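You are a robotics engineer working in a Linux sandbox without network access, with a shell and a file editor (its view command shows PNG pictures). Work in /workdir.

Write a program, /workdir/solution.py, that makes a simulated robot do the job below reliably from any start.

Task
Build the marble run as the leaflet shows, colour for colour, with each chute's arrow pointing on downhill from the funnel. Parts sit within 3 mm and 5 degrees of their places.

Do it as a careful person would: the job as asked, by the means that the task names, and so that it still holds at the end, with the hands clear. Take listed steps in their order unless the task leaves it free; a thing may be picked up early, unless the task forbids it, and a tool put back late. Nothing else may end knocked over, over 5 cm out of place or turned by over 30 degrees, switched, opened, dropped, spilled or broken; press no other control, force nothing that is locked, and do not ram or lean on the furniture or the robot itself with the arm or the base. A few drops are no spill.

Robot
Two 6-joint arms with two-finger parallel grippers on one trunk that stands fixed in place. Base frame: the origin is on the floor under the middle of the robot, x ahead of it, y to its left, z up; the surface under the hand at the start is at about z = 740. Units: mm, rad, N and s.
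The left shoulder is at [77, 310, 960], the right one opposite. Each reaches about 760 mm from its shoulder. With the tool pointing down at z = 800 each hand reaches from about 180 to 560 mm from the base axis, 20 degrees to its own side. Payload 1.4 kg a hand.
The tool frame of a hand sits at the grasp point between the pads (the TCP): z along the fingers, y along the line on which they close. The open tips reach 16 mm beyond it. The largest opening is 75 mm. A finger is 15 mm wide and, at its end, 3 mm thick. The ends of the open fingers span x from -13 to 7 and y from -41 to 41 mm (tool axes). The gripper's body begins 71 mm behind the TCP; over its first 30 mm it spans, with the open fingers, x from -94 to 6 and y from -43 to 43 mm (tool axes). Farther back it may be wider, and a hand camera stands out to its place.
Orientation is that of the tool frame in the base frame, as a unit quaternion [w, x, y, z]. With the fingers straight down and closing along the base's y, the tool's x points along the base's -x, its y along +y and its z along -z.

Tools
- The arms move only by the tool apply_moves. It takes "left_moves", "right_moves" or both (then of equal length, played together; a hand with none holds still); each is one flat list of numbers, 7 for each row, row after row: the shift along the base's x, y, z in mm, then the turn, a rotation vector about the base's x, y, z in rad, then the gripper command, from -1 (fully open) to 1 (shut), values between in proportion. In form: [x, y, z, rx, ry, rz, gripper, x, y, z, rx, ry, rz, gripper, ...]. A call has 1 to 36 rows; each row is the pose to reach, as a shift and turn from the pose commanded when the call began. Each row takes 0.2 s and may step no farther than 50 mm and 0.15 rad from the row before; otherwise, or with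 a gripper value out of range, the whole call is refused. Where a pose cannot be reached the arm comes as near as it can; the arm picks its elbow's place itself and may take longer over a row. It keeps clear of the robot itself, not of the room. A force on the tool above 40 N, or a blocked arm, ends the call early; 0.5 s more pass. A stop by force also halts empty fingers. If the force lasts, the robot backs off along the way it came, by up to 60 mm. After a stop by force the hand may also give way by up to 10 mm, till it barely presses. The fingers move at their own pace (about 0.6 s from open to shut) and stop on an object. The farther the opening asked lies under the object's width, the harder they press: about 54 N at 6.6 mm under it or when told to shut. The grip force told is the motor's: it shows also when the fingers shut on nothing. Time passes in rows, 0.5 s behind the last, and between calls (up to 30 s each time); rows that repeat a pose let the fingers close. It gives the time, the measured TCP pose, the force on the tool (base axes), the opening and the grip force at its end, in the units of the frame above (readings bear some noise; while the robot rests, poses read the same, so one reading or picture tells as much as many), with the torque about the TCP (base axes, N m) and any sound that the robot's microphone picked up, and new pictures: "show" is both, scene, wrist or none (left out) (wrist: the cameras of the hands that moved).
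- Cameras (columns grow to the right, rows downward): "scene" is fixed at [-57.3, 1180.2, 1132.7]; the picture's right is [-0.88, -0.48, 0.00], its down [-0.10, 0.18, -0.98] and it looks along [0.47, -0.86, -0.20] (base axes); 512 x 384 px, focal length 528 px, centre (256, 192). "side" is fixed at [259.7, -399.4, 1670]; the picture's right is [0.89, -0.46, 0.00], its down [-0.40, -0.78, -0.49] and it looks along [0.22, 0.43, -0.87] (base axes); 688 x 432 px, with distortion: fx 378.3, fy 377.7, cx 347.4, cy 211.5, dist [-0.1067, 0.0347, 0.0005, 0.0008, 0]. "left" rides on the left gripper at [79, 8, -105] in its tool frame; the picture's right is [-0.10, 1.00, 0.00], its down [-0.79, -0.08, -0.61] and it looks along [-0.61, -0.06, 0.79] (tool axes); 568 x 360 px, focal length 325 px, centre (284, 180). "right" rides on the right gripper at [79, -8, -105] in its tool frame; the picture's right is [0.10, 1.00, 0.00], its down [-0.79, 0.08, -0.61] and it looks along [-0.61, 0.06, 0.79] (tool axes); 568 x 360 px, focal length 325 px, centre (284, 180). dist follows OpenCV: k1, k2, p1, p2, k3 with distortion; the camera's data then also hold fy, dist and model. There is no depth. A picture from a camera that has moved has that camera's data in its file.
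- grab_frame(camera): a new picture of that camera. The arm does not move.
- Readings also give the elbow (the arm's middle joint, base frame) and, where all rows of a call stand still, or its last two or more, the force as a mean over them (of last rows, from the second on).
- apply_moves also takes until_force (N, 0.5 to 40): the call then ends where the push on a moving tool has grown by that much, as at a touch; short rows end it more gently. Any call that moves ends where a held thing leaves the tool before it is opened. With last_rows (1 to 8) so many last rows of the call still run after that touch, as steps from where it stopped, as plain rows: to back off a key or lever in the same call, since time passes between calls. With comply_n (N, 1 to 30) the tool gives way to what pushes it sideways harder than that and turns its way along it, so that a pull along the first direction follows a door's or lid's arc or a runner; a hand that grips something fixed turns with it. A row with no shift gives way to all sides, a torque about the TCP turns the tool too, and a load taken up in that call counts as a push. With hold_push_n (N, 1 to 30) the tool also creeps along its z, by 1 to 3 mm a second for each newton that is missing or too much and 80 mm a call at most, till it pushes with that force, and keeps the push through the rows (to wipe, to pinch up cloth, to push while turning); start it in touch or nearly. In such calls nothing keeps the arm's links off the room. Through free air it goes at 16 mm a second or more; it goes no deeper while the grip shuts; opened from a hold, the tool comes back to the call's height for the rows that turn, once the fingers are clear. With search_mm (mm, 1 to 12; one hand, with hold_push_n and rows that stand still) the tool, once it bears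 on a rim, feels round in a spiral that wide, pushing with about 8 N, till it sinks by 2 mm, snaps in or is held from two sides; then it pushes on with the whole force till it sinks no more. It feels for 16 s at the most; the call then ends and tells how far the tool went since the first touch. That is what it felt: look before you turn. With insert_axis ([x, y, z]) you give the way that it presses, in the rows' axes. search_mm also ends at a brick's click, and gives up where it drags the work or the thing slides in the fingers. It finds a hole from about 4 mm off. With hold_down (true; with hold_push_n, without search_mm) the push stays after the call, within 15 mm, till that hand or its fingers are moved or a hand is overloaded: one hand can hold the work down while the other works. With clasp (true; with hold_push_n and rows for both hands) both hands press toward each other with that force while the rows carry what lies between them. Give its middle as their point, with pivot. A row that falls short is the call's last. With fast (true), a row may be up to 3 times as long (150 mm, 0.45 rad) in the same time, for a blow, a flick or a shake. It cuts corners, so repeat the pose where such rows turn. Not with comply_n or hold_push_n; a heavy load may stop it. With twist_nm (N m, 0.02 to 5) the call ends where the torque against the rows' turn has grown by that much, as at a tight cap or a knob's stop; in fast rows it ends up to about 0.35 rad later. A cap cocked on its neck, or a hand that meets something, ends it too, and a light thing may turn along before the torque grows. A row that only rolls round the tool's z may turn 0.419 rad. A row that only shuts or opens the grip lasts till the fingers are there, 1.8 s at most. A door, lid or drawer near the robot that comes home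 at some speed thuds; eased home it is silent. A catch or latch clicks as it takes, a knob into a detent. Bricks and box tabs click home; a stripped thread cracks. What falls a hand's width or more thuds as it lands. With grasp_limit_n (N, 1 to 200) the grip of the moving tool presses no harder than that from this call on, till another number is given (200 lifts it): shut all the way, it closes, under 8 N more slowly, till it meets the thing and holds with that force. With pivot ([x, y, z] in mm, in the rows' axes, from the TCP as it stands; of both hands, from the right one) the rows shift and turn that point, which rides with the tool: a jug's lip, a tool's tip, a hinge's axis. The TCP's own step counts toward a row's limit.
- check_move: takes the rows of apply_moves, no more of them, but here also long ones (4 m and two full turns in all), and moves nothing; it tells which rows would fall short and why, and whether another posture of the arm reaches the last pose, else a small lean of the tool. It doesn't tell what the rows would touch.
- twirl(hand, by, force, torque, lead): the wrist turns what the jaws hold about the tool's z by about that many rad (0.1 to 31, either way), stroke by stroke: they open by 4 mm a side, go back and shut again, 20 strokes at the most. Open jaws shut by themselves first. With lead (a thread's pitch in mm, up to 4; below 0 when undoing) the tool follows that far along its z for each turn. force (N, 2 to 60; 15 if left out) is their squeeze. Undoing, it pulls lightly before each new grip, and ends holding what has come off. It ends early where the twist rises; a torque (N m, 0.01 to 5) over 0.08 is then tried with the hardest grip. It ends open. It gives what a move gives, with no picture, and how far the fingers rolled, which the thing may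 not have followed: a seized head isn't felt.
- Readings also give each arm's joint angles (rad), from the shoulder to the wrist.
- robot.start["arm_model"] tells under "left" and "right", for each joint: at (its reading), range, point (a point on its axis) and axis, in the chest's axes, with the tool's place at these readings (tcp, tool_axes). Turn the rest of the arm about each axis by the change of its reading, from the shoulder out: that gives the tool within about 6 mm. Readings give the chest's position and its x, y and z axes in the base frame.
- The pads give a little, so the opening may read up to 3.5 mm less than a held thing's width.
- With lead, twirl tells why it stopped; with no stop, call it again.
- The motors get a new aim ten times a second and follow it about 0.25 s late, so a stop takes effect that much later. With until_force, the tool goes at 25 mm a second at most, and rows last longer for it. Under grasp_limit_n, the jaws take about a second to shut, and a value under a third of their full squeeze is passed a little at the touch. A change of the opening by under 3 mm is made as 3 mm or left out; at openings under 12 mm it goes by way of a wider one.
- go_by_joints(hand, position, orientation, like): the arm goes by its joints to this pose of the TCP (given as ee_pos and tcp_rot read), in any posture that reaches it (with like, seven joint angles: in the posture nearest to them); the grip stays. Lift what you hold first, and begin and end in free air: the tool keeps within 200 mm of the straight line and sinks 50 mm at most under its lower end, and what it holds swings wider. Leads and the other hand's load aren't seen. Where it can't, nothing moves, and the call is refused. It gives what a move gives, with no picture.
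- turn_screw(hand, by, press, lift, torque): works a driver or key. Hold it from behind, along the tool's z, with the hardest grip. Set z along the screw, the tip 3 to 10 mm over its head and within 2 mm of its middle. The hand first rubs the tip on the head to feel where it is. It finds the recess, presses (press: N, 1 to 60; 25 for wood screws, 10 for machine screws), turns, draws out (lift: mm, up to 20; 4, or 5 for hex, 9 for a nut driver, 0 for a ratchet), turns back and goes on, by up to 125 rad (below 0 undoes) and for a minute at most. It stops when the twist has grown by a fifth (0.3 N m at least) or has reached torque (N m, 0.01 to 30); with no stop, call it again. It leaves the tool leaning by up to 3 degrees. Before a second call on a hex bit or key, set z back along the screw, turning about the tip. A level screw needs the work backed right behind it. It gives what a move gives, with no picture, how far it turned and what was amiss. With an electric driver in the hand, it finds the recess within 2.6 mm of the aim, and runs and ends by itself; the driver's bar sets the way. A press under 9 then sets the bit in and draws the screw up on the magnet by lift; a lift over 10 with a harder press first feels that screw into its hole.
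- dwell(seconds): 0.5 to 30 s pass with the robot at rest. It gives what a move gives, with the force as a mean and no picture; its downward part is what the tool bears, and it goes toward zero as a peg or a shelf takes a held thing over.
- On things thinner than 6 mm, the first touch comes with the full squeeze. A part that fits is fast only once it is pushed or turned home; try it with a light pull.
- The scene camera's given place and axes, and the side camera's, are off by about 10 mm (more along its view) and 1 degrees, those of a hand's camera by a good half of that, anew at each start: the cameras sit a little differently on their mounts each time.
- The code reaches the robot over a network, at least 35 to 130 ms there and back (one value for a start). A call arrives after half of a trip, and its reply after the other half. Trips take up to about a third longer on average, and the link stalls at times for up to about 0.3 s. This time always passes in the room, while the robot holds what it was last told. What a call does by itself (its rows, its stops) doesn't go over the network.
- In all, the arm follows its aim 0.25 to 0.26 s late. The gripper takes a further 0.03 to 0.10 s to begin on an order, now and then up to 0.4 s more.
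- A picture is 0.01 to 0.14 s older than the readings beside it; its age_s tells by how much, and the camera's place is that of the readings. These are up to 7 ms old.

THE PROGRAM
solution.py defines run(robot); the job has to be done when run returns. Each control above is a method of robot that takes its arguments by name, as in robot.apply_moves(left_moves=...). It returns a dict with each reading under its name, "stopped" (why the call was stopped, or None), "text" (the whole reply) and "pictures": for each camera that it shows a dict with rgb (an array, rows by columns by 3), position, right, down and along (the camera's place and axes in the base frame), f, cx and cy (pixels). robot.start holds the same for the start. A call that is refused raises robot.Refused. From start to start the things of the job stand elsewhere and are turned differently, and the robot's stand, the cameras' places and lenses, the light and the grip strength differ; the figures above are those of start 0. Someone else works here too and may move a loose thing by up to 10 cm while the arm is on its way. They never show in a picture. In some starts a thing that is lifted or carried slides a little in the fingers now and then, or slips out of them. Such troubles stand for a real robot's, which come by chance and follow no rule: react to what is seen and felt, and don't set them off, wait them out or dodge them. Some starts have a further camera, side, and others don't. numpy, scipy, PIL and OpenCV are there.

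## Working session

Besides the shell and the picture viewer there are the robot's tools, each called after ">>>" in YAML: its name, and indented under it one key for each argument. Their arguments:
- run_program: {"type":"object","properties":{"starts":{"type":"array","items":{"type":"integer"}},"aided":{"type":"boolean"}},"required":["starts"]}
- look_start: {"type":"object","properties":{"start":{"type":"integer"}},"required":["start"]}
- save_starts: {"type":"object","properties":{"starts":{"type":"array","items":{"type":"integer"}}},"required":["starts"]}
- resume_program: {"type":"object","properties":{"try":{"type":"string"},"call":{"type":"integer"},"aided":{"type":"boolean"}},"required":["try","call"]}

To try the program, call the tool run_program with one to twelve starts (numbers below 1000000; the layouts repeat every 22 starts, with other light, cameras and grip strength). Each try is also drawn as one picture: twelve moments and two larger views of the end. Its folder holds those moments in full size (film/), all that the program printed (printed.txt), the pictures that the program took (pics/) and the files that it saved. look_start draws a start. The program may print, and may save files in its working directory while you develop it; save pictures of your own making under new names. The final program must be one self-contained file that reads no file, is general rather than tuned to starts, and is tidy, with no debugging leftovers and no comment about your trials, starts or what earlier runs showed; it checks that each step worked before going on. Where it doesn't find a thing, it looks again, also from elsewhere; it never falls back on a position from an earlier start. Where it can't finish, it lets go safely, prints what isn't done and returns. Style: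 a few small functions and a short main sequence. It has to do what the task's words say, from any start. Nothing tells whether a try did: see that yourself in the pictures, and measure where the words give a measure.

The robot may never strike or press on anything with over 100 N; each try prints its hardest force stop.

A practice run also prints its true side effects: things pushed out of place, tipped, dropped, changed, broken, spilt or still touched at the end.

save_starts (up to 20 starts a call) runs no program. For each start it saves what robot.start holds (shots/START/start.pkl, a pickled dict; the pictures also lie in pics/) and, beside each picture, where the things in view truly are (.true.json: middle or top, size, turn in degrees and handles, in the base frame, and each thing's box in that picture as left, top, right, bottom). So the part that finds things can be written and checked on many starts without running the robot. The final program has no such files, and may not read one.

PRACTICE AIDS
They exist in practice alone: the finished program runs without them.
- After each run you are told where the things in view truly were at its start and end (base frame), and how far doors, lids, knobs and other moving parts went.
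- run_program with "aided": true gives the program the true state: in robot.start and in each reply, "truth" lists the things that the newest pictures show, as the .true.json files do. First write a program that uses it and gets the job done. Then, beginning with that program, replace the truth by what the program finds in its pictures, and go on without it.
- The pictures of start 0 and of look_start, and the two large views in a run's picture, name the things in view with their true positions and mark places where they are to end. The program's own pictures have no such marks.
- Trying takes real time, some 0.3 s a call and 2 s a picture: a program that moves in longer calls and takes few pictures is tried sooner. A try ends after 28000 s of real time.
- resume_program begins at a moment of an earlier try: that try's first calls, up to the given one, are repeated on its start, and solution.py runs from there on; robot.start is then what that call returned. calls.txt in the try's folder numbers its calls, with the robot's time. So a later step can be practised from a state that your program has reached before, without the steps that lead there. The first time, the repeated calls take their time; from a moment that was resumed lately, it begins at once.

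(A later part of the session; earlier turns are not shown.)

View /workdir/tmp/m.png

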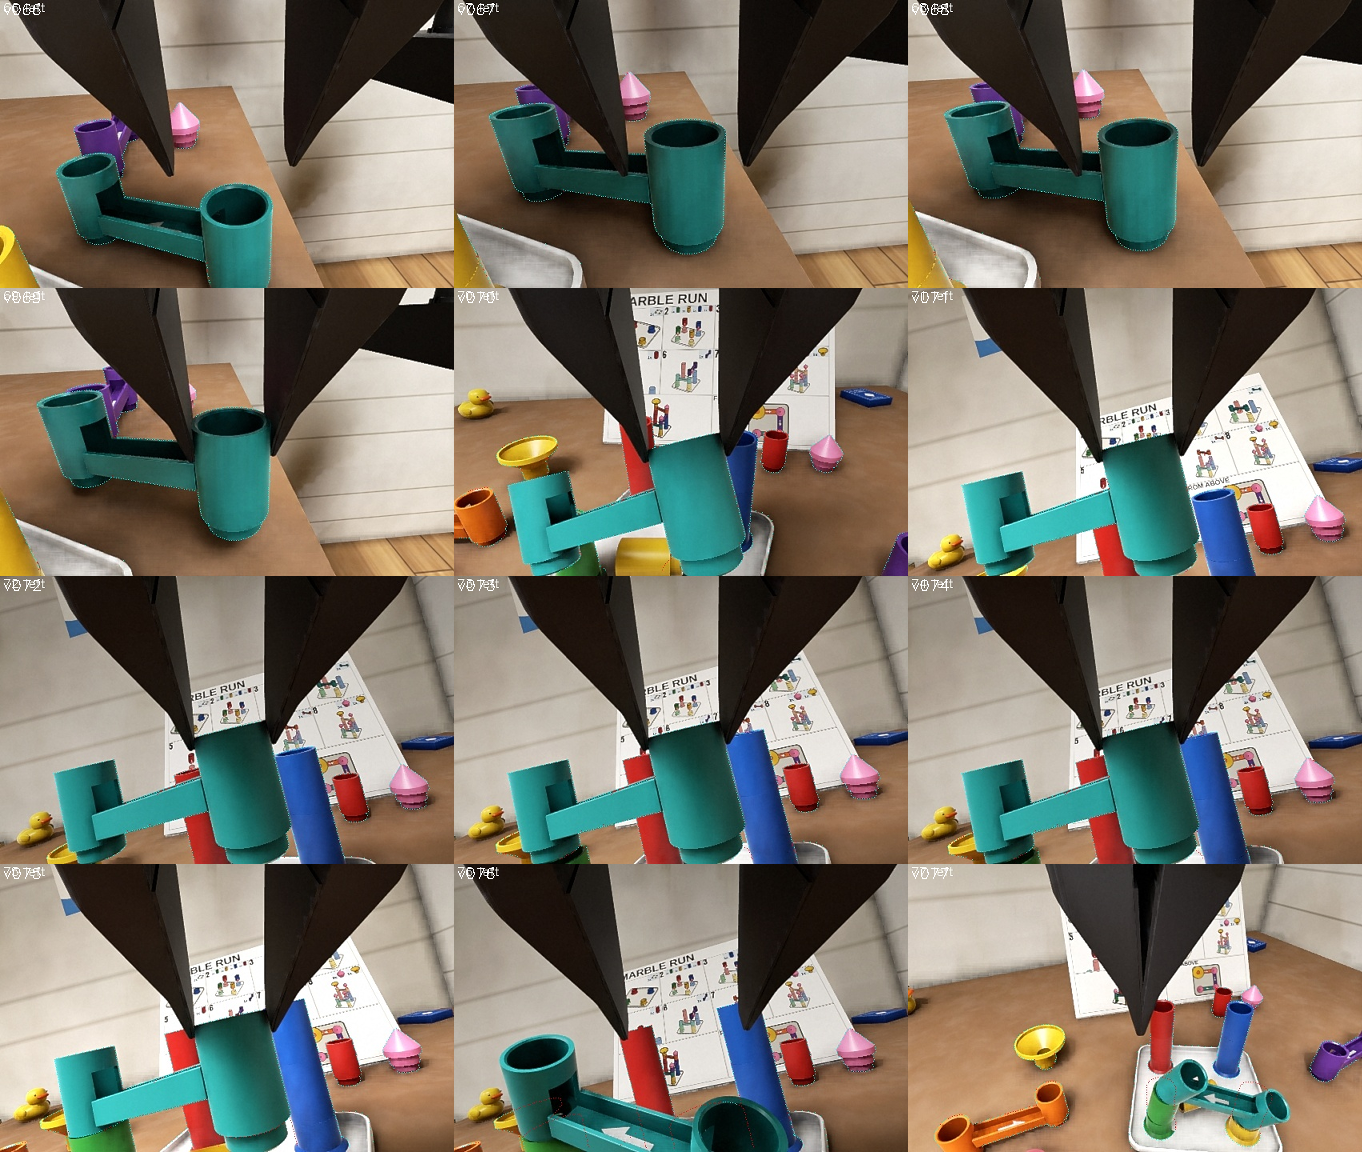

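```bash
cd /workdir; export OPENBLAS_NUM_THREADS=1; cat dev/nm.py; python dev/nm.py runs/036_start2003 | head -30; sed -n 184,192p runs/036_start2003/calls.txt | cut -c1-600
```

```text
"""nm.py runs...: near misses: things that are shifted or tilted though no hand is at them."""
import sys,pickle,numpy as np
norm=np.linalg.norm
for r in sys.argv[1:]:
    try: L=pickle.load(open(r+'/log.pkl','rb')); E=pickle.load(open(r+'/events.pkl','rb'))
    except Exception: continue
    last={}; notes=[]; base=None
    takes=[(e[1],e[3]) for e in E if e[0]=='take']; ends=[e[1] for e in E if e[0] in('let_go','forget')]
    for c,(n,kw,o) in enumerate(L):
        T=o.get('truth') or []
        if not o.get('pictures'): continue
        busy=[nm for t,nm in takes if t-3<=c<=min([x for x in ends if x>=t],default=1e9)+3]
        for u in T:
            p=np.array(u['centre']); seen=last.setdefault(u['name'],[])
            i=min(range(len(seen)),key=lambda i:norm(seen[i][0]-p),default=None)
            if i is None or norm(seen[i][0]-p)>25: seen.append([p,u['tilt']]); continue
            d=norm(seen[i][0]-p); built=p[2]>780 or 'base' in u['name']
            if u['name'] not in busy and u['tilt']>=(4 if built else 2) and u['tilt']>seen[i][1]+1: notes.append('%s@%d tilt%d%s'%(u['name'],c,u['tilt'],'B'*int(built)))
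            elif u['name'] not in busy and not built and d>2.2 and seen[i][0][2]<772 and not seen[i][1]: notes.append('%s@%d d%.0f'%(u['name'],c,d))
            seen[i]=[p,u['tilt']]
    if notes: print(r[5:],'; '.join(notes[:8]),len(notes))
036_start2003 green column@201 tilt10B; green column@243 tilt13B; green column@331 tilt18B; teal chute@331 tilt30B 4
184 354.1 s apply_moves
185 355.3 s apply_moves
186 356.1 s apply_moves
187 362.4 s apply_moves
188 363.2 s apply_moves
189 368.4 s apply_moves
190 369.2 s apply_moves
191 371.2 s apply_moves
192 372.0 s apply_moves
```

```bash
cd /workdir; cat src/c_planning.py
```

```text
# ---------------------------------------------------------------- free room

CELL, ROOMY = 2.5, 40
# How far to either side the arms go at most: a wall may stand beside the table.
WIDTH = 585.0
ROOM_CORNER, ROOM_CELLS = np.array([200.0, -680.0, TABLE - 10]), np.array([280, 544, 136])


def pillars(kind, pose):
    """A thing as pillars that rise from the table: rows of x, y, top and radius."""
    drums = np.array(DRUMS[kind], float)
    level, slant = abs(pose[Z, Z]), norm(pose[:2, Z])
    middle, radius, half = moved(pose, drums[:, :3]), drums[:, 3], drums[:, 4]
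    return np.c_[middle[:, :2], middle[:, Z] + half * level + radius * slant,
                 np.hypot(radius, half * slant)]


def pillar_distance(x, y, z, pillar):
    beside, above = np.hypot(x - pillar[0], y - pillar[1]) - pillar[3], z - pillar[2]
    outside = np.hypot(np.maximum(beside, 0), np.maximum(above, 0))
    return outside + np.minimum(np.maximum(beside, above), 0)


class Room:
    """The distance from any point to the table, to the things on it and to the sides."""

    def __init__(self, things):
        x, y, z = (np.float32(corner + CELL * np.arange(count))
                   for corner, count in zip(ROOM_CORNER, ROOM_CELLS))
        self.cells = np.empty(ROOM_CELLS, np.int8)
        self.cells[:] = np.minimum(WIDTH - abs(y), ROOMY)[:, None]
        for thing in things:
            for pillar in pillars(thing.kind, thing.pose).astype(np.float32):
                reach = (pillar[3] + ROOMY) * np.array([-1, 1])
                i = slice(*np.searchsorted(x, pillar[X] + reach))
                j = slice(*np.searchsorted(y, pillar[Y] + reach))
                k = slice(np.searchsorted(z, pillar[Z] + ROOMY))
                distance = pillar_distance(x[i, None, None], y[j, None], z[k], pillar)
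                self.cells[i, j, k] = np.minimum(self.cells[i, j, k], np.rint(distance))

    def from_things(self, points):
        index = np.clip(np.rint((points - ROOM_CORNER) / CELL).astype(int), 0, ROOM_CELLS - 1)
        return self.cells[index[..., X], index[..., Y], index[..., Z]].min(-1)

    def clearance(self, points):
        return np.minimum(self.from_things(points), points[..., Z].min(-1) - TABLE)


def part_points(kind):
    """Points on the outside of a part."""
    return np.vstack([lathe([(r, z - half), (r, z + half)], x, y)[::8]
                      for x, y, z, r, half in DRUMS[kind]])


# ---------------------------------------------------------------- grasps and routes

# Where the pads close on each kind: the lines they meet at, the width there, the opening to come
# with, the top of that stretch and, with their costs, the heights the fingertips may come down to.
Hold = namedtuple("Hold", "lines width opening top depths")
HOLDS = {
    "column": Hold([(0, 0)], 35, 54, 58, {24: 0, 36: 0.3, 46: 2, 51: 6, 54: 30}),
    "turret": Hold([(0, 0)], 44, 62, 30, {15: 0, 20: 0.7, 23: 3, 26: 30}),
    "funnel": Hold([(0, -38), (0, 38)], 4, 24, 58, {50.5: 0}),
    "chute": Hold([(-55, 0), (55, 0)], 35, 54, 58, {28: 0, 38: 0.4, 45: 1}),
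}
# The heights on its axis at which a part that has fallen over is taken.
WAISTS = {"column": {26: 0, 42: 0, 50: 2}, "turret": {26: 0}, "chute": {47: 0, 53: 3}}
HOVER, MOVE_COST, HOPELESS = 14.0, 8.0, 300.0
EASY_REACH, LONGEST_TOW = 628.0, 40.0
TIP, INWARD = FINGER[1:3].mean(0) * (1, 0, 1), np.array([-0.35, 0, -0.94])

# Ways to hold a part: the tool's poses in the part's frame, their costs and the hold they share.
Grasps = namedtuple("Grasps", "tools costs hold")
Leg = namedtuple("Leg", "cost part arm grasp hold start end place")


def near_edge(points):
    """Grows from 0 as points come near the edge of the table, or beyond it."""
    return np.maximum(np.maximum(480 - points[..., X], abs(points[..., Y]) - 330), 0) / 50


def grasp_from_above(hold, line, turning, depth):
    x, y, _ = moved(turning, [TIP + INWARD * min(13, 0.6 * (hold.top - depth))])[0]
    lowest = moved(turning, FINGER[1:3])[:, Z].min()
    return shift((line[X] - x, line[Y] - y, depth - lowest)) @ turning


def skew_cost(line, heading):
    """A chute is held across its length: else a finger meets the trough, or a tube is unseen."""
    angle = np.degrees(np.arccos(-np.sign(line[X]) * np.cos(heading)))
    return np.interp(angle, (40, 50, 60, 90, 120, 130), (60, 2, 0, 0, 5, 25))


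def standing_grasps(kind, headings):
    """The tool's poses on a part that stands, and their costs."""
    hold = HOLDS[kind]
    pitches = np.arange(10, 56, 9) if kind == "chute" else np.r_[10:46:7, 48:73:2]
    for line, heading, pitch, depth in product(hold.lines, headings, pitches, hold.depths):
        tool = grasp_from_above(hold, line, aim(heading, np.radians(pitch)), depth)
        skew = skew_cost(line, heading) if kind == "chute" else 0
        yield tool, hold.depths[depth] + ((pitch - 30) / 22) ** 2 + skew


def lying_grasps(kind, headings):
    """The tool's poses all round a part that has fallen over, and their costs."""
    headings = [heading for heading in headings if kind != "chute" or abs(np.cos(heading)) < 0.4]
    pitches, lines, waists = np.radians(range(-170, 181, 10)), HOLDS[kind].lines, WAISTS[kind]
    for line, heading, pitch, waist, depth in product(lines, headings, pitches, waists, (8, 4)):
        tool = shift((*line, waist)) @ aim(heading, pitch) @ shift(-TIP - depth * INWARD)
        yield tool, waists[waist] + 4 - depth / 2


@lru_cache(None)
def grasps(kind, standing):
    headings = np.radians(np.arange(0, 360, 10)) if kind == "chute" else [0.0]
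    options = standing_grasps if standing or kind == "funnel" else lying_grasps
    tools, costs = map(np.array, zip(*options(kind, headings)))
    free = clear_of_itself(kind, HOLDS[kind], tools)
    return Grasps(tools[free], costs[free], HOLDS[kind])


def clear_of_itself(kind, hold, tools):
    """Whether the hand touches the part nowhere but where it grips it."""
    free = np.ones(len(tools), bool)
    hand = np.vstack([hand_points("left", gap) for gap in (hold.width, hold.opening)])
    x, y, z = np.moveaxis(moved(tools, hand), -1, 0)
    for centre_x, _, centre_z, radius, half in DRUMS[kind]:
        gripped = radius < 23 or hold.width < 5
        if kind == "chute":
            gripped = centre_x * tools[:, X, 3] >= 1500
        distance = pillar_distance(x, y, abs(z - centre_z), (centre_x, 0, half, radius)).min(1)
        free &= gripped | (distance >= (15 if abs(centre_x) > 50 else 4))
    return free


def tool_costs(arm, tools, opening, room, caution=1):
    """The cost of working with the tool in each of these poses; infinite where it can't."""
    margin, reach = np.minimum(arm.margins(tools), arm.margins(raised(tools, HOVER)))
    usable = margin > 0.04 * caution
    costs, tools = np.full(margin.shape, np.inf), tools[usable]
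    q, hand = solve_joints(arm.side, tools), moved(tools, hand_points(arm.side, opening))
    clearance = np.min([room.from_things(hand), 1.3 * (hand[..., Z].min(-1) - TABLE),
                        room.clearance(forearm_points(arm.side, q)) - 10], 0)
    crowding = np.where(clearance >= 3 * caution, (12 / np.maximum(clearance, 1.0)) ** 2, np.inf)
    sight = moved(tools, np.linspace(arm.mount[:3, 3], (0, 0, 0), 10)[1:7])
    tried = sum((norm(tools[:, :3, 3] - pose[:3, 3], axis=1) < 70)
                & (tools[:, :3, Z] @ pose[:3, Z] > 0.985) for pose in arm.setbacks)
    posture = ((0.22 / margin[usable]) ** 1.5 + np.minimum((0.43 / reach[usable]) ** 4, 60)
               + (q[:, 4] / 0.6) ** 2 + (q[:, 5] / 1.5) ** 2)
    costs[usable] = crowding + posture + 6 * (room.from_things(sight) < 4) + 4 * tried
    return costs


class Stop:
    """A pose of a part, with the cost of each arm's holding it there by each grasp."""

    def __init__(self, kind, pose, ways, arms, room, place=None, turns=72):
        yaws = np.zeros(1) if kind == "chute" else np.arange(turns) * 2 * np.pi / turns
        self.pose, self.poses, self.place = pose, pose @ turn(Z, yaws), place
        costs = np.array([tool_costs(arm, self.poses[:, None] @ ways.tools, ways.hold.opening, room)
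                          for arm in arms])
        self.costs, self.best = costs.min(1), costs.argmin(1)


class Mover:
    """Finds the ways to carry one part among the other things."""

    def __init__(self, part, arms, things):
        self.part, self.arms = part, arms
        self.room = Room([thing for thing in things if thing is not part])
        self.ways = grasps(part.kind, upright(part.pose))
        if part.carrier in arms:
            self.arms, hold = [part.carrier], part.hold
            self.ways = Grasps(inverse(part.local)[None], np.zeros(1), hold)
        self.start = self.stop(part.pose)
        if part.carrier in arms:
            self.start.costs[:] = 0

    def stop(self, pose, place=None, turns=72):
        stop = Stop(self.part.kind, pose, self.ways, self.arms, self.room, place, turns)
        if place and self.room.from_things(moved(pose, FEET[place.kind] + (0, 0, SPIGOT + 8))) <= 0:
            stop.costs += np.inf
        return stop

    def leg(self, start, end):
        """The cheapest way to carry the part from one stop to another in one grasp."""
        costs = start.costs + end.costs + self.ways.costs + MOVE_COST + near_edge(end.pose[:3, 3])
        best = arm, grasp = np.unravel_index(np.argmin(costs), costs.shape)
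        return Leg(costs[best], self.part, self.arms[arm], self.ways.tools[grasp], self.ways.hold,
                   start.poses[start.best[best]], end.poses[end.best[best]], end.place)

    def spots(self, attitude=np.eye(4), avoid=()):
        """Stops on the open table in front of the robot, clear of the points to avoid."""
        kind, stops = self.part.kind, []
        yaws = np.arange(0, 360, 360 if kind != "chute" and upright(attitude) else 30)
        for yaw in np.radians(yaws):
            poses = (shift(grid(np.arange(430, 611, 30), np.arange(-390, 421, 30), (0,)))
                     @ turn(Z, yaw) @ on_table(kind, attitude @ shift((0, 0, -29))))
            points = moved(poses, part_points(kind))
            free = (self.room.from_things(points) >= 22) & (points[..., X].min(-1) > 385)
            for point in avoid:
                free &= norm(points[..., :2] - point[:2], axis=-1).min(-1) > 25
            chosen = poses[free][::free.sum() // (80 if len(yaws) == 1 else 16) + 1]
            stops += [self.stop(pose, None, 24) for pose in chosen]
        return stops

    def lying_spots(self, avoid=()):
        """Stops on the open table for the part on its side: on the one that is lower now."""
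        sides = FALLEN[self.part.kind][:2 if self.part.kind == "chute" else 1]
        return self.spots(max(sides, key=lambda side: side[Z, :3] @ self.part.pose[Z, :3]), avoid)

    def best(self, routes):
        nowhere = self.leg(self.start, self.start)._replace(cost=np.inf)
        return min(routes, key=total, default=[nowhere])

    def aside(self, avoid=()):
        """The cheapest legs that stand the part on the open table, turning it lying if need be."""
        spots = self.spots(avoid=avoid)
        legs = self.best([self.leg(self.start, spot)] for spot in spots)
        if upright(self.part.pose) or total(legs) < 4 * MOVE_COST:
            return legs
        return self.best([legs] + [[self.leg(self.start, middle), self.leg(middle, spot)]
                                   for middle in self.lying_spots(avoid) for spot in spots[::4]])

    def route(self, goal, place, perches=()):
        """The cheapest legs to a place, by way of the table or of another place if need be."""
        if not upright(self.part.pose):
            return self.aside()
        end = self.stop(goal, place)
        legs = [self.leg(self.start, end)]
        if total(legs) < 2.6 * MOVE_COST or np.isinf(self.start.costs.min() + end.costs.min()):
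            return legs
        middles = self.spots() + [self.stop(*perch) for perch in perches]
        return self.best([legs] + [[self.leg(self.start, middle), self.leg(middle, end)]
                                   for middle in middles])


def total(legs):
    return min(sum(leg.cost for leg in legs), HOPELESS)


def taken_up(leg):
    """Points of the room that the hand and the part take up at both ends of a leg."""
    hand = moved(leg.grasp, hand_points(leg.arm.side, leg.hold.opening))
    loaded = np.vstack([hand, part_points(leg.part.kind)])
    return np.vstack([moved(leg.start, hand), moved(leg.end, loaded)])


def strain(base):
    """How far the farthest tower stands from the shoulder nearer to it."""
    towers = moved(base, [(*at, 0) for at in SOCKETS.values()])[:, :2]
    return np.min([norm(towers - shoulder(side)[:2], axis=1) for side in SIDES], 0).max()


def towed(base, hitch, pull):
    """The base's pose when one tower is pulled along: the opposite one trails behind it."""
    before = 2 * (hitch - base[:3, 3])
    angle = np.angle(complex(*(before + pull)[:2]) / complex(*before[:2]))
    return shift(hitch + pull * (1, 1, 0)) @ turn(Z, angle) @ shift(-hitch) @ base


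class Planner:
    """Chooses the next leg."""

    def __init__(self, world):
        self.world, self.arms = world, world.arms

    def open_places(self):
        """The places still empty in the first step of the leaflet that isn't finished."""
        empty = ([place for place in step if not self.world.seated(place)] for step in LEAFLET)
        return next((places for places in empty if places), [])

    def route(self, part, place, things):
        perches = [(self.world.goal(other), other) for other in self.open_places()
                   if other[:2] == place[:2] and other != place]
        return Mover(part, self.arms, things).route(self.world.goal(place), place, perches)

    def cost_later(self, part):
        """The cost of bringing a part to the last place of its kind, when the run has grown."""
        world = self.world
        last = world.empty_places(part.colour, part.kind)[-1]
        before, after = PLACES[:PLACES.index(last)], PLACES[PLACES.index(last):]
        things = [world.base] + [Thing(*place[:2], world.goal(place)) for place in before]
        things += [thing for thing in world.loose()
                   if any(place[:2] == (thing.colour, thing.kind) != last[:2] for place in after)]
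        return total(Mover(part, self.arms, things).route(world.goal(last), last))

    def make_way(self, part, place, cost):
        """Legs that take a loose thing out of the way of a part, if that is worth it."""
        things = self.world.things
        loose = [thing for thing in self.world.loose() if thing is not part]
        ideal = self.route(part, place, [thing for thing in things if thing not in loose])
        if total(ideal) > cost - 3 * MOVE_COST:
            return None
        needed = taken_up(ideal[0])
        blockers = sorted(loose, key=lambda thing: Room([thing]).from_things(needed))
        for thing in blockers[:3]:
            if Room([thing]).from_things(needed) < 10:
                legs = Mover(thing, self.arms, things).aside(needed[needed[:, Z] < TABLE + 80])
                if total(legs) + total(ideal) < cost:
                    return legs
        return None

    def legs_for(self, place):
        """The way to fill a place, with the part that would be hardest to bring later."""
        step = next(step for step in LEAFLET if place in step)
        parts = [part for part in self.world.parts(*place[:2])
                 if part.place is None or part.place in step[step.index(place):]]
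        options = []
        for part in parts:
            legs = self.route(part, place, self.world.things)
            cost = total(legs) + (MOVE_COST if part.place else 0)
            if cost > 4.5 * MOVE_COST and (way := self.make_way(part, place, cost)):
                legs, cost = way, total(way) + 3 * MOVE_COST
            if total(legs) < HOPELESS:
                spare = len(parts) > 1 and len(self.world.empty_places(*place[:2])) > 1
                later = self.cost_later(part) if spare and not part.place else 2 * MOVE_COST
                options.append((cost - 0.9 * later, legs))
        return min(options, key=lambda option: option[0], default=(0, None))[1]

    def next_leg(self):
        routes = (self.legs_for(place) for place in self.open_places())
        return next((legs[0] for legs in routes if legs), None)

    def pulls(self, part):
        """The legs that bring the base nearer by this column, through free room."""
        base, room = self.world.base.pose, Room(self.world.loose())
        mover = Mover(part, self.arms, self.world.things)
        leg = mover.leg(mover.start, mover.start)
        for pull in grid(range(-60, 1, 10), range(-40, 41, 10), (0,)):
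            poses = np.array([towed(base, leg.start[:3, 3], share * pull) for share in (0.5, 1)])
            gain, end = strain(base) - strain(poses[-1]), shift(pull) @ leg.start
            if gain > 15 and near(poses[-1], base, LONGEST_TOW, 0.25):
                tools = (end @ leg.grasp)[None]
                cost = leg.cost + tool_costs(leg.arm, tools, leg.hold.opening, mover.room)[0]
                if cost < HOPELESS and room.from_things(moved(poses, PLATE)).min() >= 12:
                    yield leg._replace(cost=cost + 0.1 * norm(pull) - gain, end=end)

    def towing(self):
        """A leg that pulls a far base a little nearer by a column that has nothing on it."""
        if strain(self.world.base.pose) <= EASY_REACH:
            return None
        built = [thing for thing in self.world.things if thing.place]
        heights = Counter(tower for part in built for tower in part.place.towers)
        handles = [part for part in built if heights[part.place.towers[0]] == 1]
        legs = (leg for part in handles for leg in self.pulls(part))
        return min(legs, key=lambda leg: leg.cost, default=None)

    def way_out(self, part):
        """A leg that gets rid of a held part: upright to the table if it can, else as it may."""
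        mover = Mover(part, self.arms, self.world.things)
        stops = [mover.stop(self.world.goal(place), place) for place in self.open_places()
                 if place[:2] == (part.colour, part.kind)]
        stops += mover.spots() + mover.lying_spots()
        legs = (mover.leg(mover.start, stop) for stop in stops)
        return mover.best([leg._replace(cost=leg.cost + norm((leg.end - part.pose)[:3, 3]) / 100
                                        + 30 * bool(leg.place) + 60 * (not upright(leg.end)))]
                          for leg in legs)[0]


# ---------------------------------------------------------------- ways through the air

def strides(path):
    return norm(np.diff(path, axis=0), axis=1)


def between(first, last):
    count = int(abs(last - first).max() / 0.025) + 2
    return np.linspace(first, last, count)


def climb(arm, pose, height, retreat):
    """Joint angles for rising from a pose, as upright as the reach allows, then drawing in."""
    bend = min(bend_of(arm.joints_for(pose)), 0.45)
    poses = shift(np.linspace((0, 0, 0), (0, 0, height), int(height / 8) + 1)) @ pose
    inward = (shoulder(arm.side) - pose[:3, 3]) * (1, 1, 0)
    drawn = shift(np.linspace((0, 0, 0), retreat * inward / norm(inward), retreat // 10 + 1))
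    return arm.joints_for(np.concatenate([poses, drawn @ poses[-1]]), bend)


def clearances(arm, path, points, room):
    poses = arm.pose_at(path)
    return np.minimum(room.clearance(moved(poses, points)),
                      room.clearance(forearm_points(arm.side, solve_joints(arm.side, poses))))


def toil(arm, path, points, room, loaded):
    """The length of a path, each stretch counting the more the closer it passes by something."""
    poses = arm.pose_at(path)
    steps = strides(poses[:, :3, 3]) + 60 * strides(path)
    low = moved(poses, points)[..., Z].min(-1) < TABLE + 72
    close = (ROOMY / np.clip(clearances(arm, path, points, room), 0.5, ROOMY)) ** 3
    return steps @ (1 + 6 * low + close + 3 * loaded * near_edge(poses[:, :3, 3]))[1:]


def way(arm, goal, points, room, loaded):
    """The joint angles on the best way to a pose: up, across and down."""
    ends, paths = (arm.pose, goal), []
    lowest = min(pose[Z, 3] for pose in ends)
    for lift, *retreats in product((0, 20, 40, 65, 95, 130, 170, 220, 280, 340), (0, 80), (0, 80)):
        up, down = (climb(arm, pose, max(lowest + lift - pose[Z, 3], 0), retreat)
                    for pose, retreat in zip(ends, retreats))
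        paths.append(np.vstack([up, between(up[-1], down[-1]), down[::-1]]))
    return min(paths, key=lambda path: toil(arm, path, points, room, loaded))
```

```bash
cd /workdir; cat src/a_geometry.py src/d_arm.py
```

```text
"""Builds the marble run of the leaflet with two arms and their hand cameras.

Units are mm and rad. A pose is a 4 x 4 matrix; most geometry also takes stacks of poses.
"""
from collections import Counter, namedtuple
from contextlib import suppress
from functools import lru_cache
from itertools import product

import cv2
import numpy as np
from scipy.linalg import block_diag
from scipy.optimize import least_squares
from scipy.spatial.transform import Rotation

TABLE = 740.0
SOCKETS = {"red": (-55, 55), "blue": (55, 55), "yellow": (55, -55), "green": (-55, -55)}
FIRST_FOOT, STOREY, SPIGOT = 20.0, 48.0, 10.0

# A place of the leaflet: the part, the towers it stands in (a chute's arrow points from the
# first to the second) and its storey.
Place = namedtuple("Place", "colour kind towers storey")
LEAFLET = [
    [Place(colour, "column", (colour,), 0) for colour in ("red", "blue", "yellow", "green")],
    [Place("blue", "column", ("blue",), 1), Place("red", "column", ("red",), 1)],
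    [Place("teal", "chute", ("yellow", "green"), 1)],
    [Place("red", "column", ("red",), 2)],
    [Place("purple", "chute", ("blue", "yellow"), 2)],
    [Place("orange", "chute", ("red", "blue"), 3)],
    [Place("pink", "turret", ("blue",), 4), Place("pink", "turret", ("green",), 2),
     Place("pink", "turret", ("yellow",), 3), Place("yellow", "funnel", ("red",), 4)],
]
PLACES = [place for step in LEAFLET for place in step]


# ---------------------------------------------------------------- poses

X, Y, Z = 0, 1, 2


def shift(offset):
    offset = np.asarray(offset, float)
    pose = np.tile(np.eye(4), offset.shape[:-1] + (1, 1))
    pose[..., :3, 3] = offset
    return pose


def turn(axis, angle):
    pose = np.tile(np.eye(4), np.shape(angle) + (1, 1))
    i, j = (axis + 1) % 3, (axis + 2) % 3
    pose[..., i, i] = pose[..., j, j] = np.cos(angle)
    pose[..., j, i], pose[..., i, j] = np.sin(angle), -np.sin(angle)
    return pose


def twist(motion):
    """The pose for a shift and a rotation vector."""
    pose = shift(motion[:3])
    pose[:3, :3] = Rotation.from_rotvec(motion[3:6]).as_matrix()
    return pose


def difference(goal, pose):
    """The shift and the rotation vector from pose to goal, in the outer frame's axes."""
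    turned = Rotation.from_matrix(goal[:3, :3] @ pose[:3, :3].T)
    return np.r_[goal[:3, 3] - pose[:3, 3], turned.as_rotvec()]


def near(pose, other, distance, angle):
    change = difference(pose, other)
    return norm(change[:3]) < distance and norm(change[3:]) < angle


def moved(pose, points):
    return np.asarray(points) @ np.swapaxes(pose[..., :3, :3], -1, -2) + pose[..., None, :3, 3]


def raised(pose, height):
    return shift((0, 0, height)) @ pose


def aim(heading, pitch):
    """The tool pointing down, then leaning forward by pitch, its jaws closing level."""
    return turn(Z, heading) @ turn(Y, np.pi - pitch)


def unit(vector):
    return vector / norm(vector)


inverse, norm = np.linalg.inv, np.linalg.norm


# ---------------------------------------------------------------- the arm

SIDES = {"left": 1, "right": -1}
LINKS = [((0, 0, 0), Z), ((20, 0, 0), Y), ((0, 0, 264), Y), ((245, 0, 60), Y),
         ((0, 0, -74.3), X), ((0, 0, 0), Z)]
FLANGE = turn(Y, np.pi) @ shift((44, 0, 166))
UPPER_ARM, FOREARM, ELBOW_BEND, LEAST_BEND = 264.0, np.hypot(245, 60), np.arctan2(245, 60), 0.12
LIMITS = np.array([[-2.4, -1.5, LEAST_BEND - ELBOW_BEND, -3.08, -1.5, -2.03],
                   [2.4, 2.0, 1.45, -0.05, 1.5, 2.03]])


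def shoulder(side):
    return np.array([60.0, 300.0 * SIDES[side], 960.0])


def joint_frames(side, q):
    """The poses of the six joints and of the tool."""
    frames = [shift(shoulder(side))]
    for i, (offset, axis) in enumerate(LINKS):
        frames.append(frames[-1] @ shift(offset) @ turn(axis, q[..., i]))
    return frames[1:] + [frames[-1] @ FLANGE]


def tool_pose(side, q):
    return joint_frames(side, q)[-1]


def jacobian(side, q, point):
    """How a point riding with the tool shifts and turns with each joint."""
    frames = joint_frames(side, q)
    axes = np.array([frame[:3, axis] for frame, (_, axis) in zip(frames, LINKS)])
    levers = point - np.array([frame[:3, 3] for frame in frames[:6]])
    return np.vstack([np.cross(axes, levers).T, axes.T])


def solve_joints(side, pose, least_bend=LEAST_BEND):
    """The joint angles for a pose, with the elbow all but straight where it is out of reach."""
    wrist = pose @ inverse(FLANGE)
    x, y, z = np.moveaxis(wrist[..., :3, 3] - shoulder(side), -1, 0)
    heading = np.arctan2(y, x)
    m = turn(Z, -heading) @ wrist
    lean = np.arctan2(m[..., 0, 2], m[..., 2, 2])
    out, up = np.hypot(x, y) - 20 + 74.3 * np.sin(lean), z + 74.3 * np.cos(lean)
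    cosine = (out ** 2 + up ** 2 - UPPER_ARM ** 2 - FOREARM ** 2) / (2 * UPPER_ARM * FOREARM)
    bend = np.maximum(np.arccos(np.clip(cosine, -1, 1)), least_bend)
    lift = np.arctan2(out, up) - np.arctan2(FOREARM * np.sin(bend),
                                            UPPER_ARM + FOREARM * np.cos(bend))
    elbow = bend - ELBOW_BEND
    return np.stack([heading, lift, elbow, lean - lift - elbow,
                     -np.arcsin(np.clip(m[..., 1, 2], -1, 1)),
                     np.arctan2(m[..., 1, 0], m[..., 1, 1])], -1)


def bend_of(q):
    return q[..., 2] + ELBOW_BEND


def leeway(q):
    """How far the joints are from the nearest of their limits."""
    return np.minimum(q - LIMITS[0], LIMITS[1] - q).min(-1)


# The outline of a finger in the tool frame, with y counted from its pad.
FINGER = np.array([[-48.3, 1.8, -33.6], [-6.4, -0.3, 13.7], [4.7, 0.2, 15.4], [5.5, 2.4, 15.2],
                   [5.7, 7.3, -12.3], [5.8, 23.7, -51.8]])


def nominal_mount(side):
    """The hand camera in the tool frame: x right, y down, z along its view."""
    s = SIDES[side]
    axes = [[-0.1 * s, 0.995, 0], [-0.787, -0.08 * s, -0.611], [-0.608, -0.0615 * s, 0.791]]
    pose = shift((79, 7.8 * s, -104.7))
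    pose[:3, :3] = Rotation.from_matrix(np.transpose(axes)).as_matrix()
    return pose


def both_fingers(points, gap):
    points = points + (0, gap / 2, 0)
    return np.vstack([points, points * (1, -1, 1)])


def along(corners, counts):
    """Points spread over the sides of a chain of corners."""
    corners = np.asarray(corners, float)
    return np.vstack([a + (np.arange(n)[:, None] + 0.5) / max(n, 1) * (b - a)
                      for a, b, n in zip(corners, corners[1:], counts)])


def grid(*ranges):
    return np.stack(np.meshgrid(*ranges, indexing="ij"), -1).reshape(-1, len(ranges)).astype(float)


def hand_points(side, gap):
    """Points on the outside of the fingers, gripper, camera and wrist, in the tool frame."""
    finger = np.vstack([FINGER[1:], along(FINGER, (5, 0, 0, 2, 3)),
                        [(-6, 2.5, 13), (-18, 5, -3), (-30, 9, -18), (-48, 12, -34),
                         (-66, 14, -56), (-28, 20, -52)]])
    body = grid((-94, -69, -44, -19, 6), (-43, -22, 0, 22, 43), (-66,))
    sides = grid((-94, -44, 6), (-45, 0, 45), (-101, -140))
    wrist = grid((-125, -85, -5), (-38, 0, 38), (-150, -200))
    camera = moved(nominal_mount(side), grid((-13, 0, 13), (-13, 13), (-27, -14, -1)))
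    stalk = along([(6, 0, -116), camera.mean(0)], (4,)) + (0, 0, 4)
    return np.vstack([both_fingers(finger, gap), body, sides, wrist, camera, stalk])


def forearm_points(side, q):
    """Points on the lower side of the forearm and of the wrist's motors."""
    frames = joint_frames(side, q)
    return np.concatenate([moved(frames[2], grid((80, 130, 180, 230, 280), (-35, 0, 35), (22,))),
                           moved(frames[3], grid((-40, 40), (-40, 0, 40), (-40, -100)))], -2)


# ---------------------------------------------------------------- the parts

RING = np.linspace(0, 2 * np.pi, 48, endpoint=False)
TUBE, PLUG, CHAMFER = 17.6, 14.4, 1.3


def lathe(profile, x=0, y=0):
    return np.vstack([np.c_[x + r * np.cos(RING), y + r * np.sin(RING), np.full(len(RING), z)]
                      for r, z in profile])


def stem(top, x=0):
    return [lathe([(PLUG - CHAMFER, 0), (PLUG, CHAMFER), (PLUG, SPIGOT)], x),
            lathe([(TUBE, SPIGOT), (TUBE, top)], x)]


def trough(start, end):
    return np.array([(x, y, z - 0.131 * x) for x in (start, end) for y in (-12.5, 12.5)
                     for z in (19.2, 32.8)])


# The convex pieces of each kind of part; z runs up from its foot, a chute's arrow along x.
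SHAPES = {
    "column": stem(58),
    "turret": stem(22) + [lathe([(21.9, 22), (21.9, 30.3), (2.1, 55.8)])],
    "funnel": stem(34) + [lathe([(TUBE, 34), (39.5, 50), (39.5, 57.6)])],
    "chute": stem(58, -55) + stem(58, 55) + [trough(-42, 0), trough(0, 42)],
}
PLATE = moved(turn(Z, np.arange(4) * np.pi / 2), np.vstack(
    [lathe([(18, 0), (18, 14.5)], 76.3, 76.3)[np.tile(RING < 1.6, 2)],
     grid((94.3,), np.linspace(-70, 70, 15), (0, 14.5))])).reshape(-1, 3)
FEET = {kind: np.array([(-55.0, 0, 0), (55.0, 0, 0)] if kind == "chute" else [(0.0, 0, 0)])
        for kind in SHAPES}

# Each kind as short upright drums (x, y, z, radius, half height), for keeping clear of it.
DRUMS = {
    "column": [(0, 0, z, TUBE, 7) for z in (7, 22, 37, 51)],
    "turret": [(0, 0, 9, TUBE, 9), (0, 0, 26, 22, 5), (0, 0, 36, 17, 5), (0, 0, 48, 9, 8)],
    "funnel": [(0, 0, 9, TUBE, 9), (0, 0, 27, TUBE, 9), (0, 0, 41, 30, 5), (0, 0, 52, 39.5, 6)],
    "chute": [(x, 0, z, TUBE, 7) for x in (-55, 55) for z in (7, 22, 37, 51)]
             + [(x, 0, 26 - 0.131 * x, 13.5, 7) for x in range(-33, 34, 11)],
    "base": [(x, y, 2, 25, 2) for x, y in grid(*[np.linspace(-70, 70, 6)] * 2)]
            + [(0.97 * x, 0.97 * y, 7, 7, 7.5) for x, y, z in PLATE if z == 0]
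            + [(x, y, 15, TUBE, 15) for x, y in SOCKETS.values()],
}


def seat(place):
    """The pose of a place in the frame of the base."""
    first, last = np.array(SOCKETS[place.towers[0]]), np.array(SOCKETS[place.towers[-1]])
    (x, y), height = last - first, FIRST_FOOT + STOREY * place.storey
    return shift((*(first + last) / 2, height)) @ turn(Z, np.arctan2(y, x))


def coloured_pieces(colour, kind):
    if kind != "base":
        return [(colour, piece) for piece in SHAPES[kind]]
    sockets = [(name, lathe(profile, *at)) for name, at in SOCKETS.items()
               for profile in ([(22.3, 3.4), (TUBE, 7.5)], [(TUBE, 7.5), (TUBE, 29.8)])]
    return [("pale", PLATE)] + sockets


def turned_like(kind, pose, model):
    """Of the poses in which a part looks and fits the same, the one turned most like the model."""
    if kind == "chute":
        return pose
    m = pose[:3, :3].T @ model[:3, :3]
    return pose @ turn(Z, np.arctan2(m[1, 0] - m[0, 1], m[0, 0] + m[1, 1]))


def upright(pose):
    return pose[Z, Z] > 0.95


def on_table(kind, pose):
    """The pose shifted up or down till the part touches the table."""
    points = PLATE if kind == "base" else np.vstack(SHAPES[kind])
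    return raised(pose, TABLE - moved(pose, points)[:, Z].min())


class Thing:
    """A part or the base. Its pose is kept in the frame of what carries it: the table (None),
    the base or an arm."""

    def __init__(self, colour, kind, pose):
        self.colour, self.kind, self.local = colour, kind, pose
        self.pieces = coloured_pieces(colour, kind)
        self.carrier = self.place = self.held = self.hold = None
        self.rim = TABLE
        self.change, self.seen, self.arrow = np.zeros(6), 0, 0.0

    @property
    def pose(self):
        return self.local if self.carrier is None else self.carrier.pose @ self.local

    def visible_pieces(self):
        """The pieces, placed, without the spigots that are sunk below the rim they go into."""
        pieces = [(colour, moved(self.pose, piece)) for colour, piece in self.pieces]
        return [(colour, points) for colour, points in pieces if points[:, Z].mean() > self.rim]

    def motion(self):
        """The twist about the origin that each element of a correction gives the thing."""
        motion = np.eye(6)
        motion[:3, 3:] = np.cross(self.pose[:3, 3], np.eye(3)).T
        return motion

    def correct(self, change):
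        """Shifts the thing and turns it about its foot, in the base frame's axes."""
        to_own = self.pose[:3, :3].T
        self.local = self.local @ twist(np.r_[to_own @ change[:3], to_own @ change[3:]])

    def __str__(self):
        return f"{self.colour} {self.kind}"




# ---------------------------------------------------------------- moving an arm

SHOULDER, WRIST = 1, 3
# How far the joints' readings may be off.
JOINT_ERROR = np.radians([0.6, 0.6, 0.6, 3.3, 1.2, 2.6])
# How far each joint trails its command going up and going down, and how that grows with the reach.
LAGS = np.array([[5.2, 5, 6.5, 11, 7, 5.5], [5.2, 4, 11, 11, 7, 5.5]]) / 1000
LAGS_BY_REACH = np.outer([18e-6, 30e-6], np.eye(6)[SHOULDER])
# The least step that each joint takes, and the step not worth taking.
LEAST_STEP, STILL = np.array([[4, 6, 6, 5, 5, 5], [2, 4, 4, 3, 3, 3]]) / 1000


class Trouble(Exception):
    """A step did not go as planned."""


class Arm:
    """One arm: its readings, the estimate of their error (a shift, and an angle for each joint)
    and its motions."""

    carrier = None

    def __init__(self, robot, side):
        self.robot, self.side, self.mount = robot, side, nominal_mount(side)
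        self.calibrated = self.located = self.parked = False
        self.error, self.change = np.zeros(9), np.zeros(9)
        self.read(robot.start)
        self.command = self.last_look = self.reading
        self.grip, self.setbacks = -1.0, []

    def read(self, reply):
        """Takes the joint readings, refined by the finer reading of the tool's position."""
        s, self.angles = SIDES[self.side], reply[f"{self.side}_joint angles"]
        q = np.delete(self.angles, 2) - np.pi / 2 * np.array([0, 0, 1, 1, 1, 0])
        q = q * (-s, 1, 1, 1, s, s)
        position = tool_pose(self.side, q)[:3, 3]
        rows = jacobian(self.side, q, position)[:3]
        missing = reply[f"{self.side}_ee_pos"] - position
        self.reading = q + rows.T @ np.linalg.solve(rows @ rows.T + 1e4 * np.eye(3), missing)
        self.gap = reply[f"{self.side}_finger_gap"]
        self.correct(0)

    def correct(self, change):
        self.error = self.error + change
        self.pose = self.pose_at(self.reading)

    def pose_at(self, q):
        return shift(self.error[:3]) @ tool_pose(self.side, q + self.error[3:])

    def readings_at(self, pose, least_bend=LEAST_BEND):
        return solve_joints(self.side, shift(-self.error[:3]) @ pose, least_bend) - self.error[3:]

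    def joints_for(self, pose, least_bend=LEAST_BEND):
        """The readings at which the hand has a pose, or comes nearest without locking the elbow."""
        slack = bend_of(self.reading) ** 2 - bend_of(solve_joints(self.side, self.pose)) ** 2
        least_bend = max(least_bend, 0.15 + 0.8 * np.clip(slack, 0, 0.4))
        return np.clip(self.readings_at(pose, least_bend), LIMITS[0] + 0.02, LIMITS[1] - 0.02)

    def margins(self, pose):
        """How far all joints stay from their limits, and how far the elbow from being straight."""
        real, read = solve_joints(self.side, pose), self.readings_at(pose)
        lost = 1.8 * np.maximum(bend_of(real) ** 2 - bend_of(read) ** 2, 0)
        reach = np.minimum(bend_of(real) - lost, bend_of(read)) - LEAST_BEND
        return np.min([leeway(real), leeway(read), reach], 0), reach

    def jacobian(self, point):
        return jacobian(self.side, self.reading + self.error[3:], point - self.error[:3])

    def motion(self):
        """The twist about the origin that each element of a correction gives the hand."""
        return np.hstack([np.eye(6, 3), self.jacobian(np.zeros(3))])

    def spread(self, q, level, turns):
        """The covariance of errors that shift the hand, or turn the joints about its place at q."""
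        rows = jacobian(self.side, q, tool_pose(self.side, q)[:3, 3])[:3]
        modes = np.block([[level * np.eye(3), -rows * turns], [np.zeros((6, 3)), np.diag(turns)]])
        return modes @ modes.T

    def first_spread(self):
        usual = solve_joints(self.side, stance(self.side, 0, 400, 850, 0.1))
        return self.spread(usual, 3, JOINT_ERROR)

    def drift(self):
        """The covariance by which the error may have changed since the last picture."""
        both, self.last_look = np.array([self.last_look, self.reading]), self.reading
        travel = norm(both[1] - both[0])
        level = 0.3 + 2 * min(travel, 0.8) + 3 * np.ptp(stretch(both))
        play = np.diag(np.r_[0, 0, 0, 1, 2, 1, 0, 0, 0] * 0.0015 * min(50 * travel, 1)) ** 2
        return play + self.spread(self.reading, level, np.full(6, 0.001 + 0.004 * min(travel, 1)))

    def anchor(self):
        """Makes the pose that is read the commanded one."""
        pose, self.command = tool_pose(self.side, self.reading), self.reading
        quaternion = np.roll(Rotation.from_matrix(pose[:3, :3]).as_quat(), 1)
        self.read(self.robot.go_by_joints(hand=self.side, position=pose[:3, 3].tolist(),
                                          orientation=quaternion.tolist(), like=list(self.angles)))

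    def send(self, commands, **options):
        """Commands a row for each set of joint angles, and returns the reply."""
        commands = short_steps(self.side, np.vstack([self.command, np.clip(commands, *LIMITS)]))
        for rows in np.split(commands, range(34, len(commands), 34)):
            origin = tool_pose(self.side, self.command)
            moves = [(*difference(pose, origin), self.grip) for pose in tool_pose(self.side, rows)]
            options[f"{self.side}_moves"] = np.ravel(moves).tolist()
            reply = self.robot.apply_moves(**options)
            self.read(reply)
            self.command = rows[-1]
            if reply["stopped"]:
                self.anchor()
                raise Trouble(reply["stopped"])
        return reply

    def picture(self):
        return self.send([self.command], show="wrist")["pictures"][self.side]["rgb"]

    def open(self, gap):
        self.grip = 1 - 2 * gap / 75
        self.send([self.command] * 3)

    def follow(self, path):
        """Runs through joint angles, each joint commanded ahead by what its friction holds back."""
        start, rows, self.parked = self.reading, [], False
        moving, way = abs(path - start).max(0) > STILL, np.zeros(6)
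        for step, q in zip(np.diff(np.vstack([start, path]), axis=0), path):
            way = np.where(moving & (abs(step) > 4e-4), np.sign(step), way)
            reach = norm((tool_pose(self.side, q)[:3, 3] - shoulder(self.side))[:2])
            up, down = LAGS + reach * LAGS_BY_REACH
            rows.append(q + (up - down) / 2 + way * (up + down) / 2)
        self.send(rows)

    def run(self, path, pace):
        """Follows a path at so many mm a row, easing in and out, and slower where it stretches."""
        path = np.vstack([self.reading, path])
        steps = strides(tool_pose(self.side, path)[:, :3, 3])
        done = np.cumsum(steps) - steps / 2
        pace = np.minimum(pace, np.sqrt(9 + 8 * np.minimum(done, steps.sum() - done)))
        rows = np.max([steps / pace, strides(path) / 0.09, 11 * abs(np.diff(stretch(path)))], 0)
        times = np.r_[0, np.cumsum(rows + 1e-6)]
        ticks = np.linspace(0, times[-1], int(times[-1]) + 2)[1:]
        self.follow(np.transpose([np.interp(ticks, times, angles) for angles in path.T]))

    def line(self, *poses, pace=8):
        """Moves the hand in straight lines through the poses."""
        path, start = [], self.pose
        for pose in poses:
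            change = difference(pose, start)
            for share in np.linspace(0, 1, int(norm(change[:3]) / 3) + 3)[1:]:
                path.append(twist(share * change * (0, 0, 0, 1, 1, 1)) @ start)
                path[-1][:3, 3] = start[:3, 3] + share * change[:3]
            start = pose
        self.run(self.joints_for(np.array(path)), pace)

    def misses(self, goal, points, weights):
        """How far points of the tool frame are from their goals, and how the joints move them."""
        here = moved(self.pose, points)
        rows = np.vstack([self.jacobian(point)[:3] for point in here]) * weights.reshape(-1, 1)
        return ((moved(goal, points) - here) * weights).ravel(), rows

    def nudge(self, error, rows):
        """Lessens an error by a step of as few joints as will do. Tells whether one would."""
        options = []
        for chosen in map(np.array, product((0, 1), repeat=6)):
            some = rows * chosen
            step = np.linalg.solve(some.T @ some + 400 * np.eye(6), some.T @ error)
            step = np.sign(step.round(6)) * np.maximum(abs(step), LEAST_STEP)
            scatter = norm(some * 0.4 * LEAST_STEP)
            options.append((np.hypot(norm(error - rows @ step), scatter), step))
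        step = min(options, key=lambda option: option[0])[1]
        if step.any():
            self.follow(self.reading + np.array([step, step]))
        return step.any()

    def dip(self, point, depth):
        """Lowers a point by the shoulder alone, so that no other joint's friction comes in."""
        angle = -depth / self.jacobian(point)[Z, SHOULDER]
        self.run([self.reading + angle * np.eye(6)[SHOULDER]], 3)


def short_steps(side, path):
    """The joint angles after the first, with more between them where a row would be too long."""
    poses = tool_pose(side, path)
    steps = np.array([difference(*pair) for pair in zip(poses[1:], poses)])
    counts = np.maximum(norm(steps[:, :3], axis=1) / 46, norm(steps[:, 3:], axis=1) / 0.135)
    return np.vstack([np.linspace(first, last, int(count) + 2)[1:]
                      for first, last, count in zip(path, path[1:], counts)])


def stretch(q):
    """Grows as the elbow straightens, and with it the arm's give, which takes time to settle."""
    return 1 / (bend_of(q) + 0.1)


def stance(side, heading, reach, height, pitch):
    """A pose of the hand by the arm's heading inward, its reach, its height and its pitch."""
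    heading = -SIDES[side] * heading
    x, y, _ = shoulder(side)
    position = x + reach * np.cos(heading), y + reach * np.sin(heading), height
    return shift(position) @ aim(heading, pitch)
```

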